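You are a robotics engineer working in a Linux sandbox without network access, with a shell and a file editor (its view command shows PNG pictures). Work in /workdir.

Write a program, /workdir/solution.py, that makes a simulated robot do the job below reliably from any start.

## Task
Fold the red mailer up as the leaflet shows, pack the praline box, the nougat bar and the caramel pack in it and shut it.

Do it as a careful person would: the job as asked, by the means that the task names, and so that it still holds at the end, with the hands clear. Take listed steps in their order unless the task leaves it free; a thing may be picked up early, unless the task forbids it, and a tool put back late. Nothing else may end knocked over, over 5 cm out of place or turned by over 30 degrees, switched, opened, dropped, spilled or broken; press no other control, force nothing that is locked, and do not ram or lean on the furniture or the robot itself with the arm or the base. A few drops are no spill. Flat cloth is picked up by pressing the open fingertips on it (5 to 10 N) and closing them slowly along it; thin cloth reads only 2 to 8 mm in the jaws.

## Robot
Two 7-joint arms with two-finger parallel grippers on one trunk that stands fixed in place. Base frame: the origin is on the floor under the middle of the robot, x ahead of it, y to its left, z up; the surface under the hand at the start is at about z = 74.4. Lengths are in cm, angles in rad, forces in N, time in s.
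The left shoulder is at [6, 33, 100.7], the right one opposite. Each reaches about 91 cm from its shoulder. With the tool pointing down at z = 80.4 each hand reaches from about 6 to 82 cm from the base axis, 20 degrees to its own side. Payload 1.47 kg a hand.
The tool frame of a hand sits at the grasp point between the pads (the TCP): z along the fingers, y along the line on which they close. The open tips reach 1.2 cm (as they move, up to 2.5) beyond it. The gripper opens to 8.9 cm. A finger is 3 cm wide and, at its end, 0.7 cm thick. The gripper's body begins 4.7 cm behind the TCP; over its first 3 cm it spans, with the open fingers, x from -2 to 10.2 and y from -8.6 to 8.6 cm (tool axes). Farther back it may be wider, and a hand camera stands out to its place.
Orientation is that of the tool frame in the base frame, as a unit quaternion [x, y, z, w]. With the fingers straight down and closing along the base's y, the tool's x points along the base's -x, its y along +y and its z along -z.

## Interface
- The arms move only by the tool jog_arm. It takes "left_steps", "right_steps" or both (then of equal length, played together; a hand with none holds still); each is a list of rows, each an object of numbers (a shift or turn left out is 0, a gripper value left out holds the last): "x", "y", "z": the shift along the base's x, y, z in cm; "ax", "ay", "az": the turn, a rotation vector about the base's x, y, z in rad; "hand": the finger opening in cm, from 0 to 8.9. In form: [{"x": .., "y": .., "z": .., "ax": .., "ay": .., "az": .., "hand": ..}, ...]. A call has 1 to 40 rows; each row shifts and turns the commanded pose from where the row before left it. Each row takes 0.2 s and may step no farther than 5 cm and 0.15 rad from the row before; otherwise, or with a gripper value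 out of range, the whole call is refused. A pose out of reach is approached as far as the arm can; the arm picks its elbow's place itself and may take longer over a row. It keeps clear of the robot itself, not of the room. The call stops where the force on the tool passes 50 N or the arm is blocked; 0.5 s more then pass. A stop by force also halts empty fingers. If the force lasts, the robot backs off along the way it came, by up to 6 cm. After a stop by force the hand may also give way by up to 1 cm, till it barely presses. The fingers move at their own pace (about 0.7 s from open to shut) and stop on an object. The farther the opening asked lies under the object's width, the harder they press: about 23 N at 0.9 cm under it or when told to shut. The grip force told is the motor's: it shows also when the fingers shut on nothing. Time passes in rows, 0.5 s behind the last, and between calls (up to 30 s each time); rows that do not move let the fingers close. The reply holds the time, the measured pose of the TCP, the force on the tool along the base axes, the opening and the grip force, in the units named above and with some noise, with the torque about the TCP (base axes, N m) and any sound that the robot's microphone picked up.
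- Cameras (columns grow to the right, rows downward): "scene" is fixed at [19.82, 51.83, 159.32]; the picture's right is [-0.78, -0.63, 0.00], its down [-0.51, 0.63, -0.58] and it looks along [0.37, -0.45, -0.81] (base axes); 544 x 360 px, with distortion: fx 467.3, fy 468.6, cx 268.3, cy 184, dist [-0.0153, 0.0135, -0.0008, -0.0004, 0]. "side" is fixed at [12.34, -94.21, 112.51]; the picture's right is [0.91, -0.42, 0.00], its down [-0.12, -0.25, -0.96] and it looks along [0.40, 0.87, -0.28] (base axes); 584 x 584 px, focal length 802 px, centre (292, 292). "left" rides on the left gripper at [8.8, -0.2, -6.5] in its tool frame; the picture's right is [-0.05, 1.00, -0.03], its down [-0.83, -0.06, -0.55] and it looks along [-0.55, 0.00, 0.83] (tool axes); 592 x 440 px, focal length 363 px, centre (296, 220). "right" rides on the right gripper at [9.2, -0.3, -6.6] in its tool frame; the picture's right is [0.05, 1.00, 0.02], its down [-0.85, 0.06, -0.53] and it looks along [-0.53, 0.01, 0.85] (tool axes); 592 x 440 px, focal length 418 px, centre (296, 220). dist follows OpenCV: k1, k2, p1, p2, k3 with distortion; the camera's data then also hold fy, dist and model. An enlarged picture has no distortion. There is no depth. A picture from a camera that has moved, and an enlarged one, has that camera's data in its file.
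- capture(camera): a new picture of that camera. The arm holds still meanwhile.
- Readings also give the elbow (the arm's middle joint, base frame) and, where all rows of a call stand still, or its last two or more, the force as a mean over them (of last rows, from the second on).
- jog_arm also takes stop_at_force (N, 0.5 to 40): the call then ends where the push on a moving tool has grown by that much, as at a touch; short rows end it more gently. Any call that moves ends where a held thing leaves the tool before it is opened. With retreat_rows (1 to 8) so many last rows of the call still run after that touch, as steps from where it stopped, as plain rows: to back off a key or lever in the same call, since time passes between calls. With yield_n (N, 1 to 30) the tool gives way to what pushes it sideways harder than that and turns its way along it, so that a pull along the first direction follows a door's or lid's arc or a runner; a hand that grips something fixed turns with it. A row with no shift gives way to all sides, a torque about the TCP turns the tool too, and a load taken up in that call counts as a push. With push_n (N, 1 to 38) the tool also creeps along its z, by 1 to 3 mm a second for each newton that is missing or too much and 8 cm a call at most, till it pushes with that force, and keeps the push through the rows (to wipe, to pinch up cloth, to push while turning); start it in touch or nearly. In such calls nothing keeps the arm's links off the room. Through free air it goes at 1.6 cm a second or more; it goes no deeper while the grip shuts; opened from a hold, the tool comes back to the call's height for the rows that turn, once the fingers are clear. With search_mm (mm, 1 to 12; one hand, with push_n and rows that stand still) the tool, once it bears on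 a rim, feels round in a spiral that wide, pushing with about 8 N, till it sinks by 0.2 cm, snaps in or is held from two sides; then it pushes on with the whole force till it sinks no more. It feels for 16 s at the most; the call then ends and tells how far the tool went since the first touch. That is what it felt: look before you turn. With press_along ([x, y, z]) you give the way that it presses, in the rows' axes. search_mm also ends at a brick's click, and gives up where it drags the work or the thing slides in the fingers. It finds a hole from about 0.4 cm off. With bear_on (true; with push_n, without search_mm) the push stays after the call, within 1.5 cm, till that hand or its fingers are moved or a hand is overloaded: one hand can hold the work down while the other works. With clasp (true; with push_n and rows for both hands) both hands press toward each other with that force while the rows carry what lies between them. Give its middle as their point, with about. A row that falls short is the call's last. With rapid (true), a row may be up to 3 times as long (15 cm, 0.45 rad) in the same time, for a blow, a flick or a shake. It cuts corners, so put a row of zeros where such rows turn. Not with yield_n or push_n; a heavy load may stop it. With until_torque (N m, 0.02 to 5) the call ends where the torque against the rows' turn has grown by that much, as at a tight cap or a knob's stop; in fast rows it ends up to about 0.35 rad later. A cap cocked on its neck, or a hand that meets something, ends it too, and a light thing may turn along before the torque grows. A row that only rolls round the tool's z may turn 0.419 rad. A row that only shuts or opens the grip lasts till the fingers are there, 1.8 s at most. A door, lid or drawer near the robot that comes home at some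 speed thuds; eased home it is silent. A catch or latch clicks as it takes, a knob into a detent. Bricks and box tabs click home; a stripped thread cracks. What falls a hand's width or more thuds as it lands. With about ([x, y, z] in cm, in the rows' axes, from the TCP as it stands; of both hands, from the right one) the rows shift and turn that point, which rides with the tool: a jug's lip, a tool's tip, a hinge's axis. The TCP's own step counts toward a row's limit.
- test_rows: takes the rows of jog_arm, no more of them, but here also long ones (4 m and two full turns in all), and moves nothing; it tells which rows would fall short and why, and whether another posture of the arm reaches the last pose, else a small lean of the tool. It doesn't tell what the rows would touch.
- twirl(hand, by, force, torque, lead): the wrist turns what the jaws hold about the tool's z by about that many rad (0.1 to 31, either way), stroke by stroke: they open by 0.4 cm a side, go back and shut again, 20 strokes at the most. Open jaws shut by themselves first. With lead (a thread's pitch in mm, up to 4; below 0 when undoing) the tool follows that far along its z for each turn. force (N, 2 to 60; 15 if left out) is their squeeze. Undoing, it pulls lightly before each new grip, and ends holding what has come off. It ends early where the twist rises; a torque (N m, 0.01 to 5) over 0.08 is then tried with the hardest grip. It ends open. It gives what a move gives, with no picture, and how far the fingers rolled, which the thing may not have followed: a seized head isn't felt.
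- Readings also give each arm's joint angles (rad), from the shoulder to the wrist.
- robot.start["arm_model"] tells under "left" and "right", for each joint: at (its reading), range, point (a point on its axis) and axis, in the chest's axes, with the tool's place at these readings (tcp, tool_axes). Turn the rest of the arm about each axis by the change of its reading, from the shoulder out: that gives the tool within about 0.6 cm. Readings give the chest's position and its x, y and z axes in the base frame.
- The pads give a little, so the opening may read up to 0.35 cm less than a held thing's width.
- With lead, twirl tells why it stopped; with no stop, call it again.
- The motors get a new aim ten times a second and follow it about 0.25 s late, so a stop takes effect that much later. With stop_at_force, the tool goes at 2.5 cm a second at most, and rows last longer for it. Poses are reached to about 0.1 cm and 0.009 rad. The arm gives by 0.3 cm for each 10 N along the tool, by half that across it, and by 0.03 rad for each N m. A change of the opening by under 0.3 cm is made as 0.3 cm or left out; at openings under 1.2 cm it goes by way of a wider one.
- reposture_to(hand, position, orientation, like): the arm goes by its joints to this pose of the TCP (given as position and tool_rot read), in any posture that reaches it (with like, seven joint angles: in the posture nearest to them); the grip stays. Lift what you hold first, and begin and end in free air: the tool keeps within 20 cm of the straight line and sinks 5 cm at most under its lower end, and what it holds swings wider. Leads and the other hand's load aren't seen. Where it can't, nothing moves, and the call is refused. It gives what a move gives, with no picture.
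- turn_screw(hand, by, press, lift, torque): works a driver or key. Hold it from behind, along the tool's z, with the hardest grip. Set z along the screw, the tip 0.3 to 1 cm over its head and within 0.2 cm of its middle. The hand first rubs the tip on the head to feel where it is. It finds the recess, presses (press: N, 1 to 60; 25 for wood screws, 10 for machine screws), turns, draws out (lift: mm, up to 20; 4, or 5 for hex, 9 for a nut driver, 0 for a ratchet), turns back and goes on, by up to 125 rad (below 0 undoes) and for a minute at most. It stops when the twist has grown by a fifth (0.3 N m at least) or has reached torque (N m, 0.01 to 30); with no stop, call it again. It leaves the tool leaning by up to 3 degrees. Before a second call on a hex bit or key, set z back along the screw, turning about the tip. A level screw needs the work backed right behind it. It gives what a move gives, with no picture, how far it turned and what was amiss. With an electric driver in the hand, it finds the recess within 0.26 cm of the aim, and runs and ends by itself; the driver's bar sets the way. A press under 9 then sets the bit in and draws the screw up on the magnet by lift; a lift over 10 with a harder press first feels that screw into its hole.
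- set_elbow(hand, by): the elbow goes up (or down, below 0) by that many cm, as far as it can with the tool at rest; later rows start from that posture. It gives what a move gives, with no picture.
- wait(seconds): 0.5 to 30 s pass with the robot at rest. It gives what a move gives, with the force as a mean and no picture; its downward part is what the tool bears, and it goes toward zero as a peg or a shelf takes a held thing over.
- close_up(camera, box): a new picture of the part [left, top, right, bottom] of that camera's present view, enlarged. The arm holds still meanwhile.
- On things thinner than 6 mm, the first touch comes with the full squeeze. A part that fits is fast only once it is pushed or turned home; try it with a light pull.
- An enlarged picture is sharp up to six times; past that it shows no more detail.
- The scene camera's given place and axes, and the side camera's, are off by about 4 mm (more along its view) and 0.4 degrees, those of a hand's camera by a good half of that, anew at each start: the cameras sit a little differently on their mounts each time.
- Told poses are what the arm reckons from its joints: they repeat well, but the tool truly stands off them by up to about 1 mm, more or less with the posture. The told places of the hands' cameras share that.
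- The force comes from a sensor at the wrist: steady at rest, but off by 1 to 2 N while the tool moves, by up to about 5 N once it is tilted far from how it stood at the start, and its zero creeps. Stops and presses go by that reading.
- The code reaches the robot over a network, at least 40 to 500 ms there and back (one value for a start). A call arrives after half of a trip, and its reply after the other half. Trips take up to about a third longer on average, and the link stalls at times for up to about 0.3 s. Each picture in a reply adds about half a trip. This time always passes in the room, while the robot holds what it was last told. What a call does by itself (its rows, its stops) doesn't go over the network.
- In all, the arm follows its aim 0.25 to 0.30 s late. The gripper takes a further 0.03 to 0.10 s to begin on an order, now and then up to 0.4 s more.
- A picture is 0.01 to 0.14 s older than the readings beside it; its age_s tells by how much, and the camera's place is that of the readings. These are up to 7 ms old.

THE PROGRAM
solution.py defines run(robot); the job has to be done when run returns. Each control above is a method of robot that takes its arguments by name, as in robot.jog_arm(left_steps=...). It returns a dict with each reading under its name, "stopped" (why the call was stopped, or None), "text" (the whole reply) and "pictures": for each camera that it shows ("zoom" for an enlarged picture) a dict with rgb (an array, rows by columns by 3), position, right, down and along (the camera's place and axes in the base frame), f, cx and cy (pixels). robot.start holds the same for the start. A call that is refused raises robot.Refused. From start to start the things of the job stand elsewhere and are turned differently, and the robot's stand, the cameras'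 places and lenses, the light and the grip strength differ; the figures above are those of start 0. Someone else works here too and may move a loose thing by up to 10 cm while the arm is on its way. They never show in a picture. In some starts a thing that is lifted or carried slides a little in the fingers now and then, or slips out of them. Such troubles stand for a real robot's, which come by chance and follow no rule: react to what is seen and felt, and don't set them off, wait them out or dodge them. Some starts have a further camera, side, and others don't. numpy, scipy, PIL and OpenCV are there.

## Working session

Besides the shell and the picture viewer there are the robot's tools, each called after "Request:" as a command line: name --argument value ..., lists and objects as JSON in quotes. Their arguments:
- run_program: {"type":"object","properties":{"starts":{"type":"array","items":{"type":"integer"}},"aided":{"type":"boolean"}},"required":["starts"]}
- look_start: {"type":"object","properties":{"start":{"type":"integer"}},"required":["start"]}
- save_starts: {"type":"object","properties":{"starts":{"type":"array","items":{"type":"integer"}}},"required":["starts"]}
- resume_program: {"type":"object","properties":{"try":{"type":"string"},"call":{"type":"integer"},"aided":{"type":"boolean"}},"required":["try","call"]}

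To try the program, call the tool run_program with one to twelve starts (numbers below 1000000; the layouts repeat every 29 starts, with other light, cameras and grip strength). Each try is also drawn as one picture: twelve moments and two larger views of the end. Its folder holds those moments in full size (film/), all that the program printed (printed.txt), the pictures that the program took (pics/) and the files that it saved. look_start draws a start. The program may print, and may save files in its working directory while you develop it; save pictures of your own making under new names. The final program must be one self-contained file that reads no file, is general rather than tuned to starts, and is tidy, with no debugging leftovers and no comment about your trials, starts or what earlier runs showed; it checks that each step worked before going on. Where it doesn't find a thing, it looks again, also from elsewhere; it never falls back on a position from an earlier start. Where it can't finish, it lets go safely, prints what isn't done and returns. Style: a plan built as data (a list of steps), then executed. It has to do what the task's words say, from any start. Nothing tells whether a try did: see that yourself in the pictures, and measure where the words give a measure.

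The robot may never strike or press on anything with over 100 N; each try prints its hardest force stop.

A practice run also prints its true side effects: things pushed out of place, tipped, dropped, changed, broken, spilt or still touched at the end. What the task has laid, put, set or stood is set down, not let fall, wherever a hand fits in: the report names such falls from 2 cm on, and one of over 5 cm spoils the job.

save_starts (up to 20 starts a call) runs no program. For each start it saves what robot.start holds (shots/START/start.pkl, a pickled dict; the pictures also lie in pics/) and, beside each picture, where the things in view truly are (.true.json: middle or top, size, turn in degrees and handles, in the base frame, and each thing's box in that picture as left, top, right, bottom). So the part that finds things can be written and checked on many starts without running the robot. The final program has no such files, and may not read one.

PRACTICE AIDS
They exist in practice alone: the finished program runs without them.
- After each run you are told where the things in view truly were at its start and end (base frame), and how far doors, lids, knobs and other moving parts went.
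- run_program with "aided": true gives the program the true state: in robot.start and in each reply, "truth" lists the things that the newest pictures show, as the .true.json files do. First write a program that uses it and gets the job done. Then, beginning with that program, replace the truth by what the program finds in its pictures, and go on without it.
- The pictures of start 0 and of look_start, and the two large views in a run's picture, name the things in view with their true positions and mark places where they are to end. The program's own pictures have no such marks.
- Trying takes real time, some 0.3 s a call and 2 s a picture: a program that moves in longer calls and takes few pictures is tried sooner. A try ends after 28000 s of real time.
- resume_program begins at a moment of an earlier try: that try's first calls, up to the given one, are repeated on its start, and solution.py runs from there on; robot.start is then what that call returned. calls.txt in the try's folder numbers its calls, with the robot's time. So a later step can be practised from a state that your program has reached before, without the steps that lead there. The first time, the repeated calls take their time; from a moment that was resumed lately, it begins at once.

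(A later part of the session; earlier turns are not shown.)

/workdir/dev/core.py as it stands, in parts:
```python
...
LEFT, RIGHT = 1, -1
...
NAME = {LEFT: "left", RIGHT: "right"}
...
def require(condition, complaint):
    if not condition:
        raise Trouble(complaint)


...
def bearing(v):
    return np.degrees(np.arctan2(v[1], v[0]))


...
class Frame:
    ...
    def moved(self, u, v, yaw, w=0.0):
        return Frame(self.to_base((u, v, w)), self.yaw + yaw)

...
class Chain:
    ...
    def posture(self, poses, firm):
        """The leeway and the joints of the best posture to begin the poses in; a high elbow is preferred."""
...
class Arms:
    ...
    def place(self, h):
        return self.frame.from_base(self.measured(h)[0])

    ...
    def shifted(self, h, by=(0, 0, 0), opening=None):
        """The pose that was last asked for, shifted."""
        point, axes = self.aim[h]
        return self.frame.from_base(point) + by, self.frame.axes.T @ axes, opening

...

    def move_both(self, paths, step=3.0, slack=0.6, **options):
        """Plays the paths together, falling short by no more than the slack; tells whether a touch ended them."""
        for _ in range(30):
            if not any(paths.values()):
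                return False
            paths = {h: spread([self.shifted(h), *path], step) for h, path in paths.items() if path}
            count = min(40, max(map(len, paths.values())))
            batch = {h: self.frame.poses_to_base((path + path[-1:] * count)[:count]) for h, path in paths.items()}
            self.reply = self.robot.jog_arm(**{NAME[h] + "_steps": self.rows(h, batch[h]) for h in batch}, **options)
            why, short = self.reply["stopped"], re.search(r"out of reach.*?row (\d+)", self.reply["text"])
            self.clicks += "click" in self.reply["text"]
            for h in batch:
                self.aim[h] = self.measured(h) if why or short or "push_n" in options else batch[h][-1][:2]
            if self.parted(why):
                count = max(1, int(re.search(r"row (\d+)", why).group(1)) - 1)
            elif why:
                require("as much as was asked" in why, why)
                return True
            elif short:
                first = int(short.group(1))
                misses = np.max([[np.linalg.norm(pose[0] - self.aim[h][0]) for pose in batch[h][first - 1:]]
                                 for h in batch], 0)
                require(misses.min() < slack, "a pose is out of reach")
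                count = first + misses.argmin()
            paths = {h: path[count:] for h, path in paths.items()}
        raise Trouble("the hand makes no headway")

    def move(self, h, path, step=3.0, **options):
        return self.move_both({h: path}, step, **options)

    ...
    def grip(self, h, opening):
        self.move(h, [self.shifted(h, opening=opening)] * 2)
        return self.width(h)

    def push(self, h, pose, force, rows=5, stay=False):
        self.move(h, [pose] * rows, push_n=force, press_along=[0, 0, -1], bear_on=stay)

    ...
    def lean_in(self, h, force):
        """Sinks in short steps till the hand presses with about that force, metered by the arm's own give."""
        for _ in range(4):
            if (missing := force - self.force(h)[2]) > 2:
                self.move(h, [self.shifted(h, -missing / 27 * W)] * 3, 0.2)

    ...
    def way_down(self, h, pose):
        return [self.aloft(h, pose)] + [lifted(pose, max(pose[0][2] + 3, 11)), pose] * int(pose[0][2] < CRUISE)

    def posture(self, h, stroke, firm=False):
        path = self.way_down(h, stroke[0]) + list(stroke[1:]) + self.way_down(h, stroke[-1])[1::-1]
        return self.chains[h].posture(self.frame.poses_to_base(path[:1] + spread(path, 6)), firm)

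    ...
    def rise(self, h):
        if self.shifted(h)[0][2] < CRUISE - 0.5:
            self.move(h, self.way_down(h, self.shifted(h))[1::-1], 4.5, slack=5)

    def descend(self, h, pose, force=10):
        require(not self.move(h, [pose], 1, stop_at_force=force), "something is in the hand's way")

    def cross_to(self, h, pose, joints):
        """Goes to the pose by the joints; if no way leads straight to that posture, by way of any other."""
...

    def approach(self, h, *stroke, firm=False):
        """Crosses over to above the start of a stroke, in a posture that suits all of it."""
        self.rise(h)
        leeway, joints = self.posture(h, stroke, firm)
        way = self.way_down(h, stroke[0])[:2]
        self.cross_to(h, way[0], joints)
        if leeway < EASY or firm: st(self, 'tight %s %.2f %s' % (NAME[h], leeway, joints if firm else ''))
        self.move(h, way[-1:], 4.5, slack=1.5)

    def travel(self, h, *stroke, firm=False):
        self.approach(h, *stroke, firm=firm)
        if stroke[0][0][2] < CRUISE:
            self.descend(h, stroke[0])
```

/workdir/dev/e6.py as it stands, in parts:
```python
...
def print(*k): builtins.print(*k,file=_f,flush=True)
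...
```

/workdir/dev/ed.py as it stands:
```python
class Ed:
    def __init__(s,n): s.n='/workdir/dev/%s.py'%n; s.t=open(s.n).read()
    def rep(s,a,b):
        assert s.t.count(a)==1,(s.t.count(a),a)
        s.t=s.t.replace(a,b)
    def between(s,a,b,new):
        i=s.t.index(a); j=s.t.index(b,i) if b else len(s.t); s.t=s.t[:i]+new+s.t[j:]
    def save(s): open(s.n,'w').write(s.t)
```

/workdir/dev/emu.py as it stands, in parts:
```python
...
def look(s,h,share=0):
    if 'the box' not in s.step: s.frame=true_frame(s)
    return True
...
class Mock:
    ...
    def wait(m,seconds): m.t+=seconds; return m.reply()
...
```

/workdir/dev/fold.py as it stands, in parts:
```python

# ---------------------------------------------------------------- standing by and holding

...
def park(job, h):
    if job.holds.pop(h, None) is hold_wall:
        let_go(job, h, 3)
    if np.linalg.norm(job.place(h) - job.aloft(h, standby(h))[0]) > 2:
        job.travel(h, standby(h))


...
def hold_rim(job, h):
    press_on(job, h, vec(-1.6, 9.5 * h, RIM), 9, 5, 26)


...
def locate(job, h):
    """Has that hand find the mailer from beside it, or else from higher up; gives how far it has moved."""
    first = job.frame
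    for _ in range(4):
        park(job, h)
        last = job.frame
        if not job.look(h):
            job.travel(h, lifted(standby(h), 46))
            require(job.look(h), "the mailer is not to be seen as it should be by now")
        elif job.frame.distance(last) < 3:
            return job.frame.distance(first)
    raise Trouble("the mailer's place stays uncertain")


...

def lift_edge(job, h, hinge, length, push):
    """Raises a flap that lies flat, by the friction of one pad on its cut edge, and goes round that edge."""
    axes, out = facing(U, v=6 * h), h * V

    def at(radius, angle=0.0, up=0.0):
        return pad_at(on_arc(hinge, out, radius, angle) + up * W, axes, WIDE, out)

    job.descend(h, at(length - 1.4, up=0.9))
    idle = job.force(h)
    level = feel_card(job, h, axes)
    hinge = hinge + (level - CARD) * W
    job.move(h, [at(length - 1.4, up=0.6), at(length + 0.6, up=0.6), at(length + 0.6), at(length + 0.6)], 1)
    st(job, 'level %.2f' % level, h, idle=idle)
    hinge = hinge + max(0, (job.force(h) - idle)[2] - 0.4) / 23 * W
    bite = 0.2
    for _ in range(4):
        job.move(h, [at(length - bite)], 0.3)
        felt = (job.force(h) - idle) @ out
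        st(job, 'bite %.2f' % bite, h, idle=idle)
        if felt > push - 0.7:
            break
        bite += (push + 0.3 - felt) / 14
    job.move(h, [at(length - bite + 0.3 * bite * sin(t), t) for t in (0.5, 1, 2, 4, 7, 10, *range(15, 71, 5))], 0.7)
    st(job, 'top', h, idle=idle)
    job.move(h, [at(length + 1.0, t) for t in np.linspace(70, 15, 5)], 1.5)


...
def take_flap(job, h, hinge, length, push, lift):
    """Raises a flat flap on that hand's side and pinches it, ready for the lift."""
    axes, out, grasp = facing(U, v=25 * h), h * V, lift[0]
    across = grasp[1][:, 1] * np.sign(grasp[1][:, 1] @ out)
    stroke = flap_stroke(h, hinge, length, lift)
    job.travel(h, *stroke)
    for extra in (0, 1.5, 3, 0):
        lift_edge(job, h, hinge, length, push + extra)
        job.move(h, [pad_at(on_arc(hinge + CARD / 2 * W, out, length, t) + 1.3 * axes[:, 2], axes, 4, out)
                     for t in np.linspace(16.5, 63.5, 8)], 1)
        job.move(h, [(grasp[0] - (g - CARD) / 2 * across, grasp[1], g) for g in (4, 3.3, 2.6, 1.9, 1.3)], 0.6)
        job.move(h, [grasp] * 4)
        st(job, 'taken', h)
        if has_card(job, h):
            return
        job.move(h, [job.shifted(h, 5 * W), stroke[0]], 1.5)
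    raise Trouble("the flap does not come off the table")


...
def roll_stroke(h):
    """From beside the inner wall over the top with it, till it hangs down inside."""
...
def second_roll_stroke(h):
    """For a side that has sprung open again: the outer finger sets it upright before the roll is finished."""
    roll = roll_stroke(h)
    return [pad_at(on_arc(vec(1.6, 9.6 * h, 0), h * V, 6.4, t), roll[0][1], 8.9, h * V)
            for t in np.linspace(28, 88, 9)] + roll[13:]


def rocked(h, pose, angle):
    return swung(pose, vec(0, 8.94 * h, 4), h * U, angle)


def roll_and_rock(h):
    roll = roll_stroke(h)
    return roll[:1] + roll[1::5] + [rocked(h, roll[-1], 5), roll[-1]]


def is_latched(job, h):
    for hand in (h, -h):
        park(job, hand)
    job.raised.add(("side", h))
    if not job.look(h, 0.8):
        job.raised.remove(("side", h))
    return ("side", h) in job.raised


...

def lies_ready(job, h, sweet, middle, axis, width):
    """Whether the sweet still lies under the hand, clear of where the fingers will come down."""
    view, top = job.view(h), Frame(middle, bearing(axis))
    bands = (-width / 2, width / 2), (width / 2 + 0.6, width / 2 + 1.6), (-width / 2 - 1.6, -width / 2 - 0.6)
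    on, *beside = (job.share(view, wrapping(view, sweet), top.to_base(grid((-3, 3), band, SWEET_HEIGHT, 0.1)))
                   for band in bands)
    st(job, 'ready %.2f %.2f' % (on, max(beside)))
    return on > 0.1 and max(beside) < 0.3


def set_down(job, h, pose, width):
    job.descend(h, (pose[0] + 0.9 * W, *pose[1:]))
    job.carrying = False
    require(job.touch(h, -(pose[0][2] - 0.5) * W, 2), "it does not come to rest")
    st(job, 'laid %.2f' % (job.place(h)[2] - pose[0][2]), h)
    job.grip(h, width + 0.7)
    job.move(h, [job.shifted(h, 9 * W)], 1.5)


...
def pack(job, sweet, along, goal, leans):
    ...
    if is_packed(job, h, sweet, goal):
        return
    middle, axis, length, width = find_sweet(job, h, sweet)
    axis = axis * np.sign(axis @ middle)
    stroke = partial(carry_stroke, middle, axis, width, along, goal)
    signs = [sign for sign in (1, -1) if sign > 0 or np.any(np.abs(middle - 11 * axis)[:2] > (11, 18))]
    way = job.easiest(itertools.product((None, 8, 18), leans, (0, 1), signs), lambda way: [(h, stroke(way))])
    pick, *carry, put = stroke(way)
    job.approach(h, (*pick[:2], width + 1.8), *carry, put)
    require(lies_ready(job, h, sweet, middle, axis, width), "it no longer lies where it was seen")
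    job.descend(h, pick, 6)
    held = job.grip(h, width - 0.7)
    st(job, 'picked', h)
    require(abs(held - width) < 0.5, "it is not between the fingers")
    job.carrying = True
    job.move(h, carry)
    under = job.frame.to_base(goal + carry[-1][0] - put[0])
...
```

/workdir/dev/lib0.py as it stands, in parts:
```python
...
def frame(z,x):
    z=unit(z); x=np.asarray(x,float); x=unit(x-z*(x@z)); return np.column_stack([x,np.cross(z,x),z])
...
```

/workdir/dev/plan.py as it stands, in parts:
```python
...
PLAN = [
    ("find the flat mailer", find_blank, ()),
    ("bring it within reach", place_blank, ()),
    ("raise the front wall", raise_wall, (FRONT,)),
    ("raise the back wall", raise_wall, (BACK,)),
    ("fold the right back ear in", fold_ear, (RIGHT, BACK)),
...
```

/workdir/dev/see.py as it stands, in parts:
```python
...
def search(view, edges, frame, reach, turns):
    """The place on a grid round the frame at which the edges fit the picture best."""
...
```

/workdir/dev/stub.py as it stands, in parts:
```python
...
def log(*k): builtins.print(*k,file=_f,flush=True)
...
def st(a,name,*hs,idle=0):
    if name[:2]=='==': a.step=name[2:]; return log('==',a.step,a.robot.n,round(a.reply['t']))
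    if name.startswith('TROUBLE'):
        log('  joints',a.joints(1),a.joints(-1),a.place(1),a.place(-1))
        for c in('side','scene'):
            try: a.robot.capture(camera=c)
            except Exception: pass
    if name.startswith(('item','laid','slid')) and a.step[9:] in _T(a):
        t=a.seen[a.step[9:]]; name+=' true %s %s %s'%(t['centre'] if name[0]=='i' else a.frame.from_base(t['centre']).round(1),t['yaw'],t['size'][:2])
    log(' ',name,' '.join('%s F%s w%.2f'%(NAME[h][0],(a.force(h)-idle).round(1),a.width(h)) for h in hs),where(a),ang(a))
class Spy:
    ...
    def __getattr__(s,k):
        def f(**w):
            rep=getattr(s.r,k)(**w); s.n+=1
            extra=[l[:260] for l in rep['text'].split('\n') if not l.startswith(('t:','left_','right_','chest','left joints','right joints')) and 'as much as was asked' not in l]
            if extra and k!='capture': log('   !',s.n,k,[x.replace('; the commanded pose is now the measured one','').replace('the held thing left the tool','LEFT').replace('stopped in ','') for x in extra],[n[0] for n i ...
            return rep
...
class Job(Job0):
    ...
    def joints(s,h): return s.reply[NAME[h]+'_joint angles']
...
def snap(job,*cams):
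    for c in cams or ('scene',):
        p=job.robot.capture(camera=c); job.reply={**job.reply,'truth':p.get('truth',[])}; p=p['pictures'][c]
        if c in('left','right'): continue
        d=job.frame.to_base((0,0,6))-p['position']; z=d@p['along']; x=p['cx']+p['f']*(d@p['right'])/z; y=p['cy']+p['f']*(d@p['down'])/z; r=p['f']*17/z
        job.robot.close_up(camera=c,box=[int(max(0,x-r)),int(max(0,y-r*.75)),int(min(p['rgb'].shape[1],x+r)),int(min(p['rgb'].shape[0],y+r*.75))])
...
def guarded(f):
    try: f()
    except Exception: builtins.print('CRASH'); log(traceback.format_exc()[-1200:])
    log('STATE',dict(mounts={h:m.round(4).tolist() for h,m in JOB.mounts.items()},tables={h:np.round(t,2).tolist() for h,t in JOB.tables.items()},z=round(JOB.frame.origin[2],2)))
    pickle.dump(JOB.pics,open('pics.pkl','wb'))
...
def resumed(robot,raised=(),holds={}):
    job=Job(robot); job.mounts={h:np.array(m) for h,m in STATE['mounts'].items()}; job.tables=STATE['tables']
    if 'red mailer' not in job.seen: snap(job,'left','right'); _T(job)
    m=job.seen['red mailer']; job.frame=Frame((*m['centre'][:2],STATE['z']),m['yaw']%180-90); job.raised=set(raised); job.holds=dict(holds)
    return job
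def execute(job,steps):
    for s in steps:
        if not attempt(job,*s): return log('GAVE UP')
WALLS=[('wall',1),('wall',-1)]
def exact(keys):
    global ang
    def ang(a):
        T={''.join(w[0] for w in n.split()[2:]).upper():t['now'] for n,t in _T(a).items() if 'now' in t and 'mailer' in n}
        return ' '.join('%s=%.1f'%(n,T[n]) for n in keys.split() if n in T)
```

```bash
cd /workdir && F='s/\[ ?-?0\.[0-3]? +-?0\.[0-3]? +0\.[12]\] -?[01]\/0//'; echo 38; sed -n '/pack the caramel/,/left wing/p' runs/078_start38/log.txt | grep -v -E "look|way 0.30 -?[0-9]" | sed -E "$F" | cut -c1-200; echo 58; sed -n '/pack the nougat/,/right wing/p' runs/078_start58/log.txt | grep -v -E "look|way 0.30" | sed -E "$F" | cut -c1-160; grep -h -A3 "bring the box" runs/078_start{38,65,67}/log.txt | grep way; python3 - <<E
import pickle
for p in pickle.load(open('runs/078_start58/pics.pkl','rb'))[-22:]: print(p['n'],p['truth']['nougat bar']['centre'][:2],p['truth']['nougat bar']['yaw'],end='; ')
E
```

```text
38
== pack the caramel pack 390 921
  packed 0.00   
  item [ 37.37 -23.58] 10 8.22 4.50 true [37.4, -23.4, 75.2] -169.0 [8.3, 4.5]   
  way 0.30 (None, 0, 0, 1)   
  ready 0.82 0.00   
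  picked r F[-0.6 -0.1  2.4] w4.43  
   ! 412 jog_arm ['row 28 (right hand): LEFT'] ['r'] [0.3, -0.2, -0.5] [0.5, -0.6, 0.0] [([44.9, 24.6], -71.0)]
  joints [-0.37, -0.539, 0.0, 2.288, -0.002, 1.395, 1.522] [-1.714, -0.74, 2.227, 1.7, 0.667, 1.044, 1.532] [-2.11 21.99 31.01] [ -1.08 -20.98   9.08]
  TROUBLE stopped in row 28 (right hand): the held thing left the tool; the commanded pose is now the measured one l F[ 0.2 -0.3 -0.5] w8.61 r F[ 0.3 -0.7  0. ] w3.76  
== pack the caramel pack 419 976
  packed 0.00   
  item [50.48  1.17] 109 8.22 4.42 true [50.5, 1.3, 75.2] -71.0 [8.3, 4.5]   
  way 0.30 (None, 0, 0, 1)   
  ready 0.54 0.00   
  joints [-0.37, -0.539, 0.0, 2.288, -0.002, 1.395, 1.522] [0.607, 0.555, 0.051, 1.848, -0.038, 0.744, 1.923] [-2.12 22.01 31.01] [ -1.99 -23.86   3.64]
  TROUBLE something is in the hand's way l F[ 0.3 -0.1 -0.6] w8.61 r F[ 0.1 -0.8  1. ] w6.28  
== pack the caramel pack 440 1009
  packed 0.00   
  item [47.13 -2.59] 109 8.12 4.42 true [47.1, -2.4, 75.2] -73.0 [8.3, 4.5]   
  way 0.30 (None, 0, 0, 1)   
  ready 0.58 0.00   
  picked r F[ 0.3 -0.4 -0.3] w4.43  
  slid -0.06 true [-1.   0.1  9.5] -71.0 [8.3, 4.5] r F[ 0.7 -0.5 -0.1] w4.43  
  laid 0.02 true [-1.   0.1  4.3] -71.0 [8.3, 4.5] r F[ 0.3 -0.4  0.3] w4.43  
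  packed 0.31   
== fold the left wing in 469 1060
58
== pack the nougat bar 344 739
  packed 0.00   
  item [ 48.67 -27.81] -26 10.51 3.33 true [48.7, -27.8, 75.1] -26.0 [10.6, 3.3]   
  ready 0.96 0.00   
  picked r F[-0.3  0.1 -0.2] w3.11  
  slid 0.10 true [-1.2 -0.   9.3] -84.0 [10.6, 3.3] r F[-0.2  0.  -0.9] w3.11  
  laid 0.07 true [-1.1  0.1  2.7] -84.0 [10.6, 3.3] r F[-0.2  0.3 -0.9] w3.11  
  packed 0.28   
== pack the caramel pack 373 780
  packed 0.00   
  item [ 35.86 -27.16] -61 8.93 4.84 true [35.9, -27.1, 75.2] 119.0 [8.9, 4.8]   
  ready 0.90 0.00   
  picked r F[-0.5 -0.   0.7] w4.76  
  slid -0.01 true [-1.   0.1  9.5] 96.0 [8.9, 4.8] r F[-0.1  0.  -0.8] w4.76  
  laid -0.05 true [-1.   0.   4.2] 97.0 [8.9, 4.8] r F[-0.4  0.2  0. ] w4.76  
  packed 0.37   
== fold the left wing in 408 827
  swept l F[-1.6 -0.1  0.6] w0.00  L=-5 LLW=168
  card 0.00   
== fold the right wing in 425 874
  way 0.30 <45,24,18>  [0.  0.1 0.2] 1/0 
  way 0.22 <49,27,9>  [-0.   0.3  0.1] 1/0 
  way 0.30 <45,25,18>  [-0.   0.1  0.2] -0/0 
374 [42.4, 2.9] -84.0; 375 [42.4, 2.9] -84.0; 378 [42.4, 2.9] -84.0; 381 [42.4, 2.9] -84.0; 384 [42.4, 2.9] -84.0; 388 [42.4, 2.9] -84.0; 392 [42.4, 2.9] -84.0; 396 [42.5, 2.9] -84.0; 397 [42.5, 2.9] -84.0; 407 [42.7, 4.8] -74.0; 408 [42.7, 4.8] -74.0; 409 [42.7, 4.8] -74.0; 414 [42.6, 5.0] -73.0; 425 [42.5, 5.0] -73.0; 431 [42.5, 5.0] -73.0; 436 [42.6, 4.7] -74.0; 447 [42.5, 4.7] -74.0; 453 [42.5, 4.7] -74.0; 460 [42.5, 4.7] -74.0; 491 [43.0, 4.6] -72.0; 492 [43.0, 4.6] -72.0; 493 [43.0, 4.6] -72.0; 
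```

```bash
cd /workdir && python3 - <<'E'
import glob,re,numpy as np
R=[]
for d in sorted(glob.glob('runs/07[168]_*')):
    t=open(d+'/log.txt').read()
    for step,body in re.findall(r'== (raise[^\n]*?) \d+ \d+\n(.*?)(?=\n==|\Z)',t,re.S):
        for lv,F,mid,w in re.findall(r'level (\S+) \w F\[([^\]]*)\](.*?)taken \w F\[[^\]]*\] w(\S+)',body,re.S):
            b=re.findall(r'bite (\S+) \w F\[([^\]]*)\]',mid)
            R.append(('side' in step,float(w)>0.1,float(lv),float(F.split()[2]),float(b[0][1].split()[2]),float(b[-1][0]),abs(float(b[-1][1].split()[1])),float(b[-1][1].split()[2]),d[5:],step[10:]))
for side in(0,1):
    A=np.array([r[2:8] for r in R if r[0]==side and r[1]]); print('side',side,len(A)); print(np.percentile(A,[0,10,50,90,100],axis=0).round(2))
for r in R:
    if not r[1]: print(r)
E
grep -n "" runs/078_start63/calls.txt | sed -n '174,192p' | tr '\n' ';'; sed -n '220,229p' runs/078_start67/calls.txt | tr '\n' ';'
```

```text
side 0 57
[[ 0.08 -0.3  -0.3   0.2   2.3  -0.4 ]
 [ 0.34 -0.1  -0.1   0.2   4.46 -0.1 ]
 [ 0.37  0.6   0.4   0.4   5.1   0.8 ]
 [ 0.41  1.44  1.5   0.51  6.04  1.96]
 [ 0.44  5.    3.    0.93  6.7   3.7 ]]
side 1 52
[[ 0.26 -0.3  -0.6   0.2   6.3  -0.4 ]
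 [ 0.34  0.   -0.3   0.38  6.5  -0.29]
 [ 0.37  0.6   0.05  0.56  7.3   0.2 ]
 [ 0.42  1.89  0.6   0.72  8.8   1.69]
 [ 0.45  2.    1.2   1.28 11.1   3.3 ]]
(False, False, 0.4, 0.2, 1.2, 0.81, 2.1, 3.4, '076_start35', 'front wall')
(True, False, 0.41, -0.2, 2.8, 1.16, 3.9, 7.4, '076_start43', 'right side wall')
(False, False, 0.37, 0.8, 2.1, 0.85, 2.8, 4.3, '078_start38', 'front wall')
(True, False, 0.38, 2.8, 1.3, 0.52, 6.9, -0.3, '078_start63', 'left side wall')
(True, False, 0.38, 2.8, 0.6, 0.61, 7.9, 0.0, '078_start63', 'left side wall')
(True, False, 0.37, 3.0, 0.8, 0.89, 11.1, 0.1, '078_start63', 'left side wall')
(True, False, 0.41, 6.7, 0.0, 1.66, 1.0, 1.5, '078_start63', 'left side wall')
(True, False, 0.41, 0.3, 2.6, 1.45, 1.9, 3.3, '078_start67', 'right side wall')
174:174 421.3 s capture;175:175 422.9 s reposture_to;176:176 423.8 s jog_arm;177:177 424.0 s capture;178:178 427.0 s reposture_to;179:179 428.8 s jog_arm;180:180 430.9 s jog_arm;181:181 434.1 s jog_arm;182:182 437.4 s jog_arm;183:183 439.2 s jog_arm;184:184 440.5 s jog_arm;185:185 441.7 s jog_arm;186:186 446.0 s jog_arm;187:187 448.7 s jog_arm;188:188 451.7 s jog_arm;189:189 454.2 s jog_arm;190:190 455.7 s jog_arm;191:191 457.9 s jog_arm;192:192 461.3 s jog_arm;220 501.8 s jog_arm;221 510.3 s jog_arm;222 511.4 s jog_arm;223 514.1 s jog_arm;224 515.8 s jog_arm;225 517.3 s jog_arm;226 519.1 s jog_arm;227 520.6 s jog_arm;228 522.0 s jog_arm;229 522.2 s capture;
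```

```bash
cd /workdir && cat > dev/e11.py <<'E'
def run(robot):
    def f():
        job=resumed(robot,WALLS,{RIGHT:hold_ears}); exact('LIW LWT LOW'); h=LEFT
        st(job,'start %s %s'%(job.place(h),job.joints(h)),h)
        job.wait(1); st(job,'wait %s %s'%(job.place(h),job.joints(h)),h)
        for by in (0,0.2,0.2,0.2,0.2,0.2):
            job.move(h,[job.shifted(h,-by*W)]*2); st(job,'more %s aim %.2f %s'%(job.place(h),job.shifted(h)[0][2],job.joints(h)),h)
    guarded(f)
E
dev/rs 078_start67 e11.py
```

```text
(no output)
```

Request:
resume_program --try "078_start67" --call 227 --aided true

```text
start 67: the program ran to its end; ended at 526 s after 5 calls; force stops 1, the hardest at 58 N; side effects: sweets box right front ear is still touched; sweets box right back ear is still touched; sweets box left side is still touched; sweets box left roll is still touched; sweets box left inner is still touched; sweets box right dust is still touched; picture: runs/079_start67/film.png
truly, at the start (base frame, cm): red mailer middle [43.8, 24.8, 74.6], turned -71.0 degrees; praline box middle [62.9, -10.2, 75.2], turned -171.0 degrees; red mailer inside top [44.2, 25.0, 74.7], turned -71.0 degrees; nougat bar middle [42.9, -5.2, 75.2], turned -174.0 degrees; caramel pack middle [37.4, -23.4, 75.2], turned -169.0 degrees; red mailer back wall middle [52.7, 27.8, 74.6], turned to -0.0 degrees (shut 90.0, open 0.0); red mailer front wall middle [34.9, 21.9, 74.6], turned to 0.0 degrees (shut 90.0, open 0.0); red mailer left back ear middle [48.8, 38.8, 74.6], turned to 0.0 degrees (shut 90.0, open 0.0); red mailer left outer wall middle [39.7, 37.0, 74.6], turned to -0.0 degrees (shut 90.0, open 0.0); red mailer right back ear middle [56.2, 16.8,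 74.6], turned to 0.0 degrees (shut 90.0, open 0.0); red mailer right outer wall middle [47.9, 12.7, 74.6], turned to -0.0 degrees (shut 90.0, open 0.0); red mailer lid middle [61.4, 30.7, 74.6], turned to -0.0 degrees (shut 90.0, open 0.0); red mailer left wall top middle [38.5, 40.6, 74.6], turned to 0.0 degrees (shut 90.0, open 0.0); red mailer right wall top middle [49.1, 9.1, 74.6], turned to 0.0 degrees (shut 90.0, open 0.0); red mailer left front ear middle [31.3, 32.9, 74.6], turned to -0.0 degrees (shut 90.0, open 0.0); red mailer right front ear middle [38.7, 10.9, 74.6], turned to -0.0 degrees (shut 90.0, open 0.0)
truly, at the end (base frame, cm): red mailer middle [44.2, 25.2, 74.6], turned -72.0 degrees; praline box middle [62.9, -10.2, 75.2], turned -171.0 degrees; red mailer inside top [44.6, 25.3, 74.7], turned -72.0 degrees; nougat bar middle [42.9, -5.2, 75.2], turned -174.0 degrees; caramel pack middle [37.4, -23.4, 75.2], turned -169.0 degrees; red mailer left inner wall middle [41.6, 33.4, 78.0], turned to 86.6 degrees (shut 90.0, open 0.0); red mailer left outer wall middle [41.4, 34.1, 78.0], turned to 90.3 degrees (shut 90.0, open 0.0); red mailer left back ear middle [44.9, 34.8, 78.1], turned to 90.0 degrees (shut 90.0, open 0.0); red mailer left wall top middle [41.5, 33.7, 81.4], turned to 93.8 degrees (shut 90.0, open 0.0); red mailer left front ear middle [38.4, 32.8, 77.9], turned to 90.0 degrees (shut 90.0, open 0.0); red mailer right back ear middle [50.3, 17.7, 78.1], turned to 91.0 degrees (shut 90.0, open 0.0); red mailer right front ear middle [43.8, 15.8, 77.9], turned to 94.3 degrees (shut 90.0, open 0.0); red mailer right lid wing middle [55.0, 17.3, 87.0], turned to -4.2 degrees (shut 90.0, open 0.0); red mailer right outer wall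 middle [48.1, 13.0, 74.6], turned to 0.0 degrees (shut 90.0, open 0.0); red mailer back wall middle [50.1, 27.1, 78.0], turned to 85.0 degrees (shut 90.0, open 0.0); red mailer right wall top middle [49.2, 9.4, 74.6], turned to 0.9 degrees (shut 90.0, open 0.0)
truly, parts that move: red mailer back wall turns from 90 (shut) to 0 (open) degrees: -0 at the start, -0.1 to 132 on the way, 85 at the end; red mailer front wall turns from 90 (shut) to 0 (open) degrees: 0 at the start, 0 to 132.8 on the way, 90.7 at the end; red mailer left back ear turns from 90 (shut) to 0 (open) degrees: 0 at the start, 0 to 155.1 on the way, 90 at the end; red mailer left outer wall turns from 90 (shut) to 0 (open) degrees: -0 at the start, -0 to 90.5 on the way, 90.3 at the end; red mailer right back ear turns from 90 (shut) to 0 (open) degrees: 0 at the start, -4.5 to 153.5 on the way, 91 at the end; red mailer right outer wall turns from 90 (shut) to 0 (open) degrees: -0 at the start, -5.9 to 3.5 on the way, 0 at the end; red mailer lid turns from 90 (shut) to 0 (open) degrees: -0 at the start, -8.9 to 0.1 on the way, -8.2 at the end; red mailer left wall top turns from 90 (shut) to 0 (open) degrees: 0 at the start, -1.8 to 93.8 on the way, 93.8 at the end
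CRASH
```

```bash
cd /workdir && dev/l | cut -c1-160 | head -14
```

```text
#### runs/079_start67
  start [1.14 8.95 3.13] [1.669, -0.134, -1.768, 2.714, -0.922, 0.321, -2.073] l F[-6.9  4.7 15.8] w1.18  LIW=89.1 LWT=91.2 LOW=90.4
  wait [1.15 8.95 3.14] [1.669, -0.131, -1.768, 2.716, -0.923, 0.318, -2.07] l F[-6.1  4.1 15.6] w1.18  LIW=89.1 LWT=91.2 LOW=90.4
  more [1.15 8.95 3.14] aim 3.13 [1.669, -0.131, -1.77, 2.716, -0.923, 0.318, -2.07] l F[-6.   4.2 15.4] w1.18  LIW=89.1 LWT=91.2 LOW=90.4
  more [1.17 8.95 3.11] aim 2.93 [1.688, -0.136, -1.791, 2.712, -0.93, 0.318, -2.066] l F[-12.3   7.5  30. ] w1.18  LIW=88.0 LWT=92.3 LOW=90.4
  more [1.19 8.93 3.08] aim 2.73 [1.702, -0.141, -1.803, 2.709, -0.934, 0.323, -2.066] l F[-15.3   9.4  38.9] w1.15  LIW=87.2 LWT=93.1 LOW=90.4
   ! 5 jog_arm ['stops so far: 1, the hardest at 58 N', 'row 2 (left hand): the force on the tool passed its limit at 58 N (the readings are from afte
Traceback (most recent call last):
  File "solution.py", line 1399, in guarded
    try: f()
         ~^^
  File "solution.py", line 1424, in f
    job.move(h,[job.shifted(h,-by*W)]*2); st(job,'more %s aim %.2f %s'%(job.place(h),job.shifted(h)[0][2],job.joints(h)),h)
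    ~~~~~~~~^^^^^^^^^^^^^^^^^^^^^^^^^^^^
```

```bash
cd /workdir && cat > /tmp/p.py <<'E'
import sys; sys.path.insert(0,'dev')
from ed import Ed
c=Ed('core')
c.rep('def move_both(self, paths, step=3.0, slack=0.6, **options):','def move_both(self, paths, step=3.0, slack=0.6, resume=True, **options):')
c.rep('''                count = max(1, int(re.search(r"row (\\d+)", why).group(1)) - 1)
''','''                if not resume:
                    return False
                count = max(1, int(re.search(r"row (\\d+)", why).group(1)) - 1)
''')
c.rep('''        for _ in range(4):
            if (missing := force - self.force(h)[2]) > 2:
                self.move(h, [self.shifted(h, -missing / 27 * W)] * 3, 0.2)''','''        for _ in range(8):
            if (missing := force - self.force(h)[2]) > 2:
                self.move(h, [self.shifted(h, -min(missing / 45, 0.3) * W)] * 2, resume=False)''')
c.between('    def approach(',None,'''    def travel(self, h, *stroke, firm=False, force=10):
        """Crosses over to the start of a stroke, in a posture that suits all of it, and feels its way down."""
        self.rise(h)
        above, *down = self.way_down(h, stroke[0])
        self.cross_to(h, above, self.posture(h, stroke, firm)[1])
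        st(self, 'tight %s %.2f %s' % (NAME[h], self.posture(h, stroke, firm)[0], np.round(self.joints(h), 2) if firm else ''))
        self.move(h, down[:1] or [above], 4.5, slack=1.5)
        if down:
            self.descend(h, down[1], force)
''')
c.save()
s=Ed('stub')
s.rep("    if name.startswith('TROUBLE'):","    if name.startswith('tight') and name.endswith('0.30 '): return\n    if name.startswith('TROUBLE'):")
s.rep("'right joints'))","'right joints','stops so far'))")
s.save()
f=Ed('fold')
f.between('def lies_ready','def set_down','')
f.between('    job.approach(','    held =','    job.travel(h, (*pick[:2], width + 1.8), *carry, put, force=6)\n')
f.rep('def lift_edge(job, h, hinge, length, push):','def lift_edge(job, h, hinge, length, push, sink):')
f.rep('hinge = hinge + max(0, (job.force(h) - idle)[2] - 0.4) / 23 * W','hinge = hinge + (max(0, (job.force(h) - idle)[2] - 0.4) / 23 - sink) * W')
f.rep('''    for extra in (0, 1.5, 3, 0):
        lift_edge(job, h, hinge, length, push + extra)''','''    for extra, sink in ((0, 0), (1.5, 0.06), (1.5, 0.13), (3, 0)):
        lift_edge(job, h, hinge, length, push + extra, sink)''')
f.between('def is_latched','# -------','''def rock(job, h, angle):
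    _, across, up = job.shifted(h)[1][:, 2]
    turning = np.linspace(0, angle - bearing((-up, h * across)), 5)
    job.move(h, [rocked(h, job.shifted(h), t) for t in turning], resume=False)


def press_home(job, h):
    """Pinches the doubled wall, and presses and rocks it ever harder till its tabs click into their slots."""
    heard, upright = job.clicks, job.shifted(h)[1]
    job.grip(h, 1.0)
    job.push(h, job.shifted(h), 14, 10)
    for angle, force in ((0, 12), (5, 28), (6, 35), (8, 39), (0, 39), (7, 42), (0, 25), (5, 36)):
        if job.clicks == heard:
            rock(job, h, angle)
            job.lean_in(h, force)
            st(job, 'press %d %.2f' % (angle, job.place(h)[2]), h)
    job.lean_in(h, 32)
    rock(job, h, 0)
    st(job, 'home %.2f %s' % (job.place(h)[2], np.round(job.joints(h), 1)), h)
    job.move(h, [(job.place(h) + up * W, upright, opening) for up, opening in ((0.1, 1), (1, 3))], 0.5)
    job.move(h, [job.shifted(h, 8 * W)])


def is_rolled(job, h):
    for hand in (h, -h):
        park(job, hand)
    job.raised.add(("side", h))
    if not job.look(h, 0.8):
        job.raised.remove(("side", h))
    return ("side", h) in job.raised


def roll_side(job, h, how):
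    """Rolls the inner wall over the ears with one finger, the other backing the outer wall, and presses it home."""
    heard, again = job.clicks, ("inner wall", h) in job.raised
    if not (again and is_rolled(job, h)):
        locate(job, -h)
        job.holds[-h] = how
        how(job, -h)
        stroke = second_roll_stroke(h) if again else roll_stroke(h)
        job.travel(h, stroke[0], *roll_and_rock(h)[1:], firm=True)
        job.raised.add(("inner wall", h))
        job.move(h, stroke, 1)
        st(job, 'rolled', h)
        press_home(job, h)
        require(is_rolled(job, h), "the side wall springs open again")
    if job.clicks == heard:
        hold_rim(job, h)
        job.lean_in(h, 38)
        st(job, 'seated', h)


''')
f.save()
E
python3 /tmp/p.py; grep -n "" runs/078_start62/calls.txt | sed -n '240,252p' | tr '\n' ';'; grep "==" runs/078_start65/log.txt | sed -n '12,14p'
cat > dev/e11.py <<'E'
def run(robot):
    def f():
        job=resumed(robot,WALLS); exact('FW BW LIW LWT LOW RIW RWT ROW'); execute(job,PLAN[9:12])
        job.raised|={('side',1),('side',-1)}
        old=job.easiest
        job.easiest=lambda ways,*k: job.frame.moved(-3,-4,-20)
        execute(job,PLAN[12:13])
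    guarded(f)
E
dev/rs 078_start62 e11.py
```

```text
240:240 600.5 s jog_arm;241:241 603.0 s jog_arm;242:242 605.3 s jog_arm;243:243 607.0 s jog_arm;244:244 610.7 s reposture_to;245:245 612.5 s jog_arm;246:246 614.5 s jog_arm;247:247 623.1 s jog_arm;248:248 624.3 s jog_arm;249:249 627.2 s jog_arm;250:250 629.0 s jog_arm;251:251 630.8 s jog_arm;252:252 632.6 s jog_arm;== roll the right inner wall in 270 650
== bring the box within reach 320 761
== pack the praline box 321 761
```

Request:
resume_program --try "078_start62" --call 225 --aided true

```text
start 62: the program ran to its end; ended at 876 s after 162 calls; force stops 0; side effects: none; picture: runs/080_start62/film.png
truly, at the start (base frame, cm): red mailer middle [56.7, 24.1, 74.5], turned -137.0 degrees; praline box middle [46.6, -4.7, 75.2], turned 89.0 degrees; red mailer inside top [57.0, 23.8, 74.7], turned -137.0 degrees; nougat bar middle [72.8, -9.5, 75.1], turned -125.0 degrees; caramel pack middle [54.9, -19.4, 75.1], turned 171.0 degrees; red mailer front wall middle [50.3, 30.8, 74.5], turned to 0.0 degrees (shut 90.0, open 0.0); red mailer left front ear middle [58.8, 38.7, 74.5], turned to -0.0 degrees (shut 90.0, open 0.0); red mailer left outer wall middle [66.0, 32.8, 74.5], turned to -0.0 degrees (shut 90.0, open 0.0); red mailer left wall top middle [68.8, 35.4, 74.5], turned to 0.0 degrees (shut 90.0, open 0.0); red mailer left inner wall middle [71.5, 38.0, 74.5], turned to 0.0 degrees (shut 90.0, open 0.0); red mailer back wall middle [63.1, 17.2, 74.5], turned to -0.0 degrees (shut 90.0, open 0.0); red mailer left back ear middle [71.5, 25.3, 74.5], turned to 0.0 degrees (shut 90.0, open 0.0); red mailer right inner wall middle [41.9, 10.1, 74.5], turned to 0.0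 degrees (shut 90.0, open 0.0); red mailer right front ear middle [41.9, 22.8, 74.5], turned to -0.0 degrees (shut 90.0, open 0.0); red mailer right lid wing middle [61.6, 3.2, 74.5], turned to 0.0 degrees (shut 90.0, open 0.0); red mailer right back ear middle [54.5, 9.4, 74.5], turned to 0.0 degrees (shut 90.0, open 0.0)
truly, at the end (base frame, cm): red mailer middle [50.2, 16.5, 74.5], turned -122.0 degrees; praline box middle [46.3, -9.7, 75.2], turned 73.0 degrees; red mailer inside top [50.5, 16.3, 74.7], turned -122.0 degrees; nougat bar middle [72.8, -9.5, 75.1], turned -125.0 degrees; caramel pack middle [54.9, -19.4, 75.1], turned 171.0 degrees; red mailer left wall top middle [55.0, 24.1, 81.4], turned to 92.8 degrees (shut 90.0, open 0.0); red mailer left front ear middle [52.3, 25.9, 77.8], turned to 89.5 degrees (shut 90.0, open 0.0); red mailer left outer wall middle [55.2, 24.4, 78.0], turned to 89.6 degrees (shut 90.0, open 0.0); red mailer left inner wall middle [54.8, 23.8, 78.0], turned to 86.6 degrees (shut 90.0, open 0.0); red mailer left lid wing middle [61.1, 22.3, 87.2], turned to 1.2 degrees (shut 90.0, open 0.0); red mailer left back ear middle [57.8, 22.4, 77.9], turned to 89.5 degrees (shut 90.0, open 0.0); red mailer front wall middle [45.2, 19.7, 78.0], turned to 90.0 degrees (shut 90.0, open 0.0); red mailer lid middle [55.4, 13.2, 87.2], turned to -1.1 degrees (shut 90.0, open 0.0); red mailer back wall middle [55.2, 13.3, 78.0], turned to 89.4 degrees (shut 90.0, open 0.0); red mailer tuck flap middle [55.6, 13.1, 96.0], turned to -0.0 degrees (shut 90.0, open 0.0); red mailer right wall top middle [45.4, 8.9, 81.5], turned to 78.8 degrees (shut 90.0, open 0.0)
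truly, parts that move: red mailer front wall turns from 90 (shut) to 0 (open) degrees: 0 at the start, 0 to 132.9 on the way, 90 at the end; red mailer left front ear turns from 90 (shut) to 0 (open) degrees: -0 at the start, -1.8 to 158.3 on the way, 89.5 at the end; red mailer left outer wall turns from 90 (shut) to 0 (open) degrees: -0 at the start, -0 to 90.5 on the way, 89.6 at the end; red mailer left wall top turns from 90 (shut) to 0 (open) degrees: 0 at the start, 0 to 93.9 on the way, 92.8 at the end; red mailer left inner wall turns from 90 (shut) to 0 (open) degrees: 0 at the start, 0 to 109.2 on the way, 86.6 at the end; red mailer back wall turns from 90 (shut) to 0 (open) degrees: -0 at the start, -0.1 to 132.2 on the way, 89.4 at the end; red mailer left back ear turns from 90 (shut) to 0 (open) degrees: 0 at the start, 0 to 155.1 on the way, 89.5 at the end; red mailer right inner wall turns from 90 (shut) to 0 (open) degrees: 0 at the start, 0 to 133.8 on the way, 100.5 at the end
```

```bash
cd /workdir && dev/l | cut -c1-160 | head -50; grep look runs/080*/log.txt | cut -c1-50
```

```text
#### runs/080_start62
== roll the left inner wall in 0 566
  tight left 0.30 [-2.13 -0.8   1.4   1.7   1.    1.48  2.09]   FW=90.9 BW=85.4 RIW=0.8 RWT=0.8 ROW=0.3
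  rolled l F[-4.4 -5.5 13.1] w1.94  BW=85.3 LIW=73.6 LWT=90.8 LOW=89.1 ROW=0.3
  press 0 6.09 l F[-4.1 -4.1 14.6] w1.91  BW=85.2 LIW=76.0 LWT=89.1 LOW=89.1 ROW=0.3
  press 5 6.17 l F[-8.7 -6.6 27.3] w2.05  BW=85.2 LIW=83.3 LWT=82.7 LOW=90.5 ROW=0.3
  press 6 6.16 l F[-11.4  -8.4  34.5] w2.05  BW=85.3 LIW=86.4 LWT=80.6 LOW=90.5 ROW=0.3
  press 8 6.13 l F[-11.1  -7.3  37.5] w2.12  BW=85.2 LIW=89.1 LWT=78.7 LOW=90.5 ROW=0.3
  press 0 4.03 l F[ 0.   2.1 12.4] w1.15  BW=84.9 LIW=109.2 LWT=68.8 LOW=90.3 RWT=0.8 ROW=0.3
   ! 49 jog_arm ['heard: click, click'] ['l'] [2.0, 2.6, 9.5] [0.2, -1.5, 10.0] [([53.3, 20.5], -106.0)]
  press 7 3.28 l F[-7.8 -4.2 37.9] w1.48  BW=85.3 LIW=88.3 LWT=92.1 LOW=90.3 RWT=0.8 ROW=0.3
  home 3.23 [-1.8 -1.1  1.8  2.2  1.5  1.   2.1] l F[-5.4  0.4 34.8] w1.12  BW=85.4 LIW=86.2 LWT=93.8 LOW=89.6 RWT=0.8 ROW=0.3
== raise the right side wall 68 688
  88 r F[-1.9 -2.5  1. ] w0.32  FW=90.2 BW=87.9 LIW=85.6 LWT=93.8 LOW=89.6 RIW=9.8 RWT=-2.0 ROW=87.8
  55 r F[-1.4  0.1  0.1] w0.29  FW=90.2 BW=87.9 LIW=85.6 LWT=93.8 LOW=89.6 RIW=24.6 RWT=1.4 ROW=58.2
  left r F[ 0.5  0.5 -0.1] w4.97  FW=90.0 BW=87.9 RIW=25.2 RWT=1.5 ROW=48.7
== roll the right inner wall in 98 762
  tight right 0.29 [ 0.54  0.07  0.16  1.76 -0.22  1.17 -2.16]  [0.  0.1 0.2] -0/1 FW=90.0 BW=87.9 LIW=85.6 LWT=93.8 LOW=89.6
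  rolled r F[2.1 5.1 6.5] w1.76  LIW=85.6 LWT=93.8 LOW=89.6 RIW=133.8 RWT=30.5 ROW=90.5
   ! 115 jog_arm ['row 5 (right hand): LEFT'] ['r'] [-2.9, -0.4, 26.2] [1.2, 1.1, 0.3] [([54.1, 20.1], -103.0)]
  press 0 3.89 r F[-0.6 -3.9  6.3] w0.94  LIW=85.6 LWT=93.8 LOW=89.6 RIW=119.2 RWT=60.4 ROW=90.4
   ! 132 jog_arm ['heard: click, click'] ['r'] [-1.5, -0.7, 24.8] [-8.3, -9.7, 24.6] [([54.1, 20.1], -103.0)]
  press 5 3.29 r F[ -6.  -11.3  24.6] w1.19  LIW=85.6 LWT=93.8 LOW=89.6 RIW=100.1 RWT=79.5 ROW=90.4
  home 3.34 [ 0.7  0.8  0.1  1.6 -0.4  0.8 -1.8] r F[-2.6 -6.2  7.8] w1.08  LIW=85.6 LWT=93.8 LOW=89.6 RIW=100.5 RWT=78.8 ROW=89.7
== bring the box within reach 151 858
  moved l F[-1.  -0.4  1.6] w0.97  FW=90.0 BW=89.4 LIW=86.5 LWT=93.9 LOW=89.7 RIW=100.5 RWT=78.8
STATE {'mounts': {1: [0.032, 0.0881, 0.041, -0.0006, -0.0002, -0.0023], -1: [-0.0083, 0.07, 0.2577, 0.0029, 0.001, 0.0026]}, 'tables': {1: [0.22, -0.4
  look right 1.00  [-0.   0.2  0.1] 0/0 FW=66.5 BW
  look left 1.00  [0.  0.1 0.1] -0/0 LIW=85.6 LWT=
  look right 1.00  [-0.1  0.2  0.1] -0/0 LIW=85.6 
  look right 1.00  [-0.1  0.1  0.1] -0/0 FW=90.2 B
  look left 1.00  [0.  0.1 0.1] -0/0 FW=90.0 BW=87
  look right 1.00  [-0.1  0.3  0.1] 1/0 LIW=85.6 L
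  look right 1.00  [-0.1  0.3  0.1] 1/0 LIW=85.6 L
  look right 0.92  [0.  0.2 0.1] 0/0 FW=90.0 BW=89
```

```bash
cd /workdir && head -3 runs/080_start62/calls.txt; tail -34 runs/080_start62/calls.txt | tr '\n' ';'
cat > dev/e11.py <<'E'
def run(robot):
    def f():
        job=resumed(robot,WALLS,{LEFT:hold_rim}); exact('RIW RWT ROW'); h=RIGHT
        def s(n): snap(job,'left'); st(job,'%s %s'%(n,job.place(h)),h)
        s('start')
        for F in (29,32,35,38,41):
            job.lean_in(h,F); s('lean %d'%F)
        rock(job,h,0); s('rock 0')
        job.lean_in(h,32); s('lean')
    guarded(f)
E
dev/rs 078_start62 e11.py
```

```text
1 1.1 s jog_arm
2 5.0 s reposture_to
3 6.0 s jog_arm
354 822.5 s jog_arm;355 823.7 s jog_arm;356 824.9 s jog_arm;357 826.1 s jog_arm;358 827.7 s jog_arm;359 828.9 s jog_arm;360 830.6 s jog_arm;361 831.8 s jog_arm;362 833.0 s jog_arm;363 834.2 s jog_arm;364 835.8 s jog_arm;365 837.0 s jog_arm;366 838.8 s jog_arm;367 840.2 s jog_arm;368 841.6 s jog_arm;369 843.6 s jog_arm;370 849.6 s reposture_to;371 851.0 s jog_arm;372 852.3 s jog_arm;373 854.1 s jog_arm;374 856.1 s reposture_to;375 858.3 s jog_arm;376 858.6 s capture;377 859.1 s capture;378 861.9 s reposture_to;379 863.9 s jog_arm;380 866.1 s jog_arm;381 867.7 s jog_arm;382 869.7 s jog_arm;383 871.5 s jog_arm;384 872.7 s jog_arm;385 874.9 s reposture_to;386 875.9 s jog_arm;387 876.2 s capture;
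```

Request:
resume_program --try "080_start62" --call 357 --aided true

```text
start 62: the program ran to its end; ended at 867 s after 37 calls; force stops 0; side effects: sweets box right side is still touched; sweets box right roll is still touched; sweets box left roll is still touched; picture: runs/081_start62/film.png
truly, at the start (base frame, cm): red mailer middle [56.7, 24.1, 74.5], turned -137.0 degrees; praline box middle [46.6, -4.7, 75.2], turned 89.0 degrees; red mailer inside top [57.0, 23.8, 74.7], turned -137.0 degrees; nougat bar middle [72.8, -9.5, 75.1], turned -125.0 degrees; caramel pack middle [54.9, -19.4, 75.1], turned 171.0 degrees; red mailer front wall middle [50.3, 30.8, 74.5], turned to 0.0 degrees (shut 90.0, open 0.0); red mailer left front ear middle [58.8, 38.7, 74.5], turned to -0.0 degrees (shut 90.0, open 0.0); red mailer left outer wall middle [66.0, 32.8, 74.5], turned to -0.0 degrees (shut 90.0, open 0.0); red mailer left wall top middle [68.8, 35.4, 74.5], turned to 0.0 degrees (shut 90.0, open 0.0); red mailer left inner wall middle [71.5, 38.0, 74.5], turned to 0.0 degrees (shut 90.0, open 0.0); red mailer back wall middle [63.1, 17.2, 74.5], turned to -0.0 degrees (shut 90.0, open 0.0); red mailer left back ear middle [71.5, 25.3, 74.5], turned to 0.0 degrees (shut 90.0, open 0.0); red mailer right inner wall middle [41.9, 10.1, 74.5], turned to 0.0 degrees (shut 90.0, open 0.0); red mailer right front ear middle [41.9, 22.8, 74.5], turned to -0.0 degrees (shut 90.0, open 0.0); red mailer right lid wing middle [61.6, 3.2, 74.5], turned to 0.0 degrees (shut 90.0, open 0.0); red mailer right back ear middle [54.5, 9.4, 74.5], turned to 0.0 degrees (shut 90.0, open 0.0)
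truly, at the end (base frame, cm): red mailer middle [54.3, 20.2, 74.5], turned -102.0 degrees; praline box middle [46.3, -9.7, 75.2], turned 73.0 degrees; red mailer inside top [54.7, 20.1, 74.7], turned -102.0 degrees; nougat bar middle [72.8, -9.5, 75.1], turned -125.0 degrees; caramel pack middle [54.9, -19.4, 75.1], turned 171.0 degrees; red mailer right inner wall middle [52.5, 11.7, 78.0], turned to 89.8 degrees (shut 90.0, open 0.0); red mailer right outer wall middle [52.4, 11.1, 78.0], turned to 90.3 degrees (shut 90.0, open 0.0); red mailer right back ear middle [55.7, 10.7, 77.9], turned to 90.0 degrees (shut 90.0, open 0.0); red mailer left wall top middle [56.1, 29.0, 81.4], turned to 93.8 degrees (shut 90.0, open 0.0); red mailer right wall top middle [52.5, 11.5, 81.4], turned to 90.5 degrees (shut 90.0, open 0.0); red mailer right front ear middle [49.3, 12.1, 77.8], turned to 90.0 degrees (shut 90.0, open 0.0); red mailer left outer wall middle [56.2, 29.4, 78.0], turned to 89.8 degrees (shut 90.0, open 0.0); red mailer left inner wall middle [56.1, 28.7, 78.0], turned to 85.6 degrees (shut 90.0, open 0.0); red mailer left front ear middle [53.0, 29.7, 77.8], turned to 89.6 degrees (shut 90.0, open 0.0); red mailer left back ear middle [59.4, 28.4, 77.9], turned to 89.6 degrees (shut 90.0, open 0.0); red mailer left lid wing middle [62.5, 29.5, 87.2], turned to 1.2 degrees (shut 90.0, open 0.0)
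truly, parts that move: red mailer front wall turns from 90 (shut) to 0 (open) degrees: 0 at the start, 0 to 91.6 on the way, 90 at the end; red mailer left front ear turns from 90 (shut) to 0 (open) degrees: -0 at the start, -0 to 94.2 on the way, 89.6 at the end; red mailer left outer wall turns from 90 (shut) to 0 (open) degrees: -0 at the start, -0 to 90.5 on the way, 89.8 at the end; red mailer left wall top turns from 90 (shut) to 0 (open) degrees: 0 at the start, 0 to 93.8 on the way, 93.8 at the end; red mailer left inner wall turns from 90 (shut) to 0 (open) degrees: 0 at the start, 0 to 109.2 on the way, 85.6 at the end; red mailer back wall turns from 90 (shut) to 0 (open) degrees: -0 at the start, -0 to 87.9 on the way, 87.9 at the end; red mailer left back ear turns from 90 (shut) to 0 (open) degrees: 0 at the start, 0 to 91.8 on the way, 89.6 at the end; red mailer right inner wall turns from 90 (shut) to 0 (open) degrees: 0 at the start, 0 to 133.8 on the way, 89.8 at the end
```

```bash
cd /workdir && dev/l | cut -c1-130 | head -14
```

```text
#### runs/081_start62
  start [ 1.03 -8.89  3.27] r F[ -5.9 -11.3  24.6] w1.19  RIW=100.1 RWT=79.5 ROW=90.4
  lean 29 [ 1.17 -8.88  3.3 ] r F[-3.1 -5.2  7.2] w1.08  RIW=100.5 RWT=79.8 ROW=90.3
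  lean 32 [ 1.24 -8.78  3.24] r F[ -8.8 -15.6  27.2] w1.15  RIW=100.3 RWT=79.9 ROW=90.4
  lean 35 [ 1.31 -8.72  3.13] r F[ -9.9 -17.4  33.8] w1.19  RIW=93.1 RWT=87.2 ROW=90.4
  lean 38 [ 1.33 -8.69  3.11] r F[-10.9 -19.   36.8] w1.19  RIW=91.4 RWT=89.0 ROW=90.4
  lean 41 [ 1.36 -8.67  3.11] r F[-10.1 -19.3  39. ] w1.22  RIW=89.9 RWT=90.4 ROW=90.4
  rock 0 [ 1.39 -8.6   3.11] r F[-10.3 -20.4  40.2] w1.37  RIW=89.8 RWT=90.5 ROW=90.2
  lean [ 1.39 -8.6   3.11] r F[-10.3 -20.4  40.2] w1.37  RIW=89.8 RWT=90.5 ROW=90.3
STATE {'mounts': {1: [0.032, 0.0881, 0.041, -0.0006, -0.0002, -0.0023], -1: [-0.0083, 0.07, 0.2577, 0.0029, 0.001, 0.0026]}, 'tabl
```

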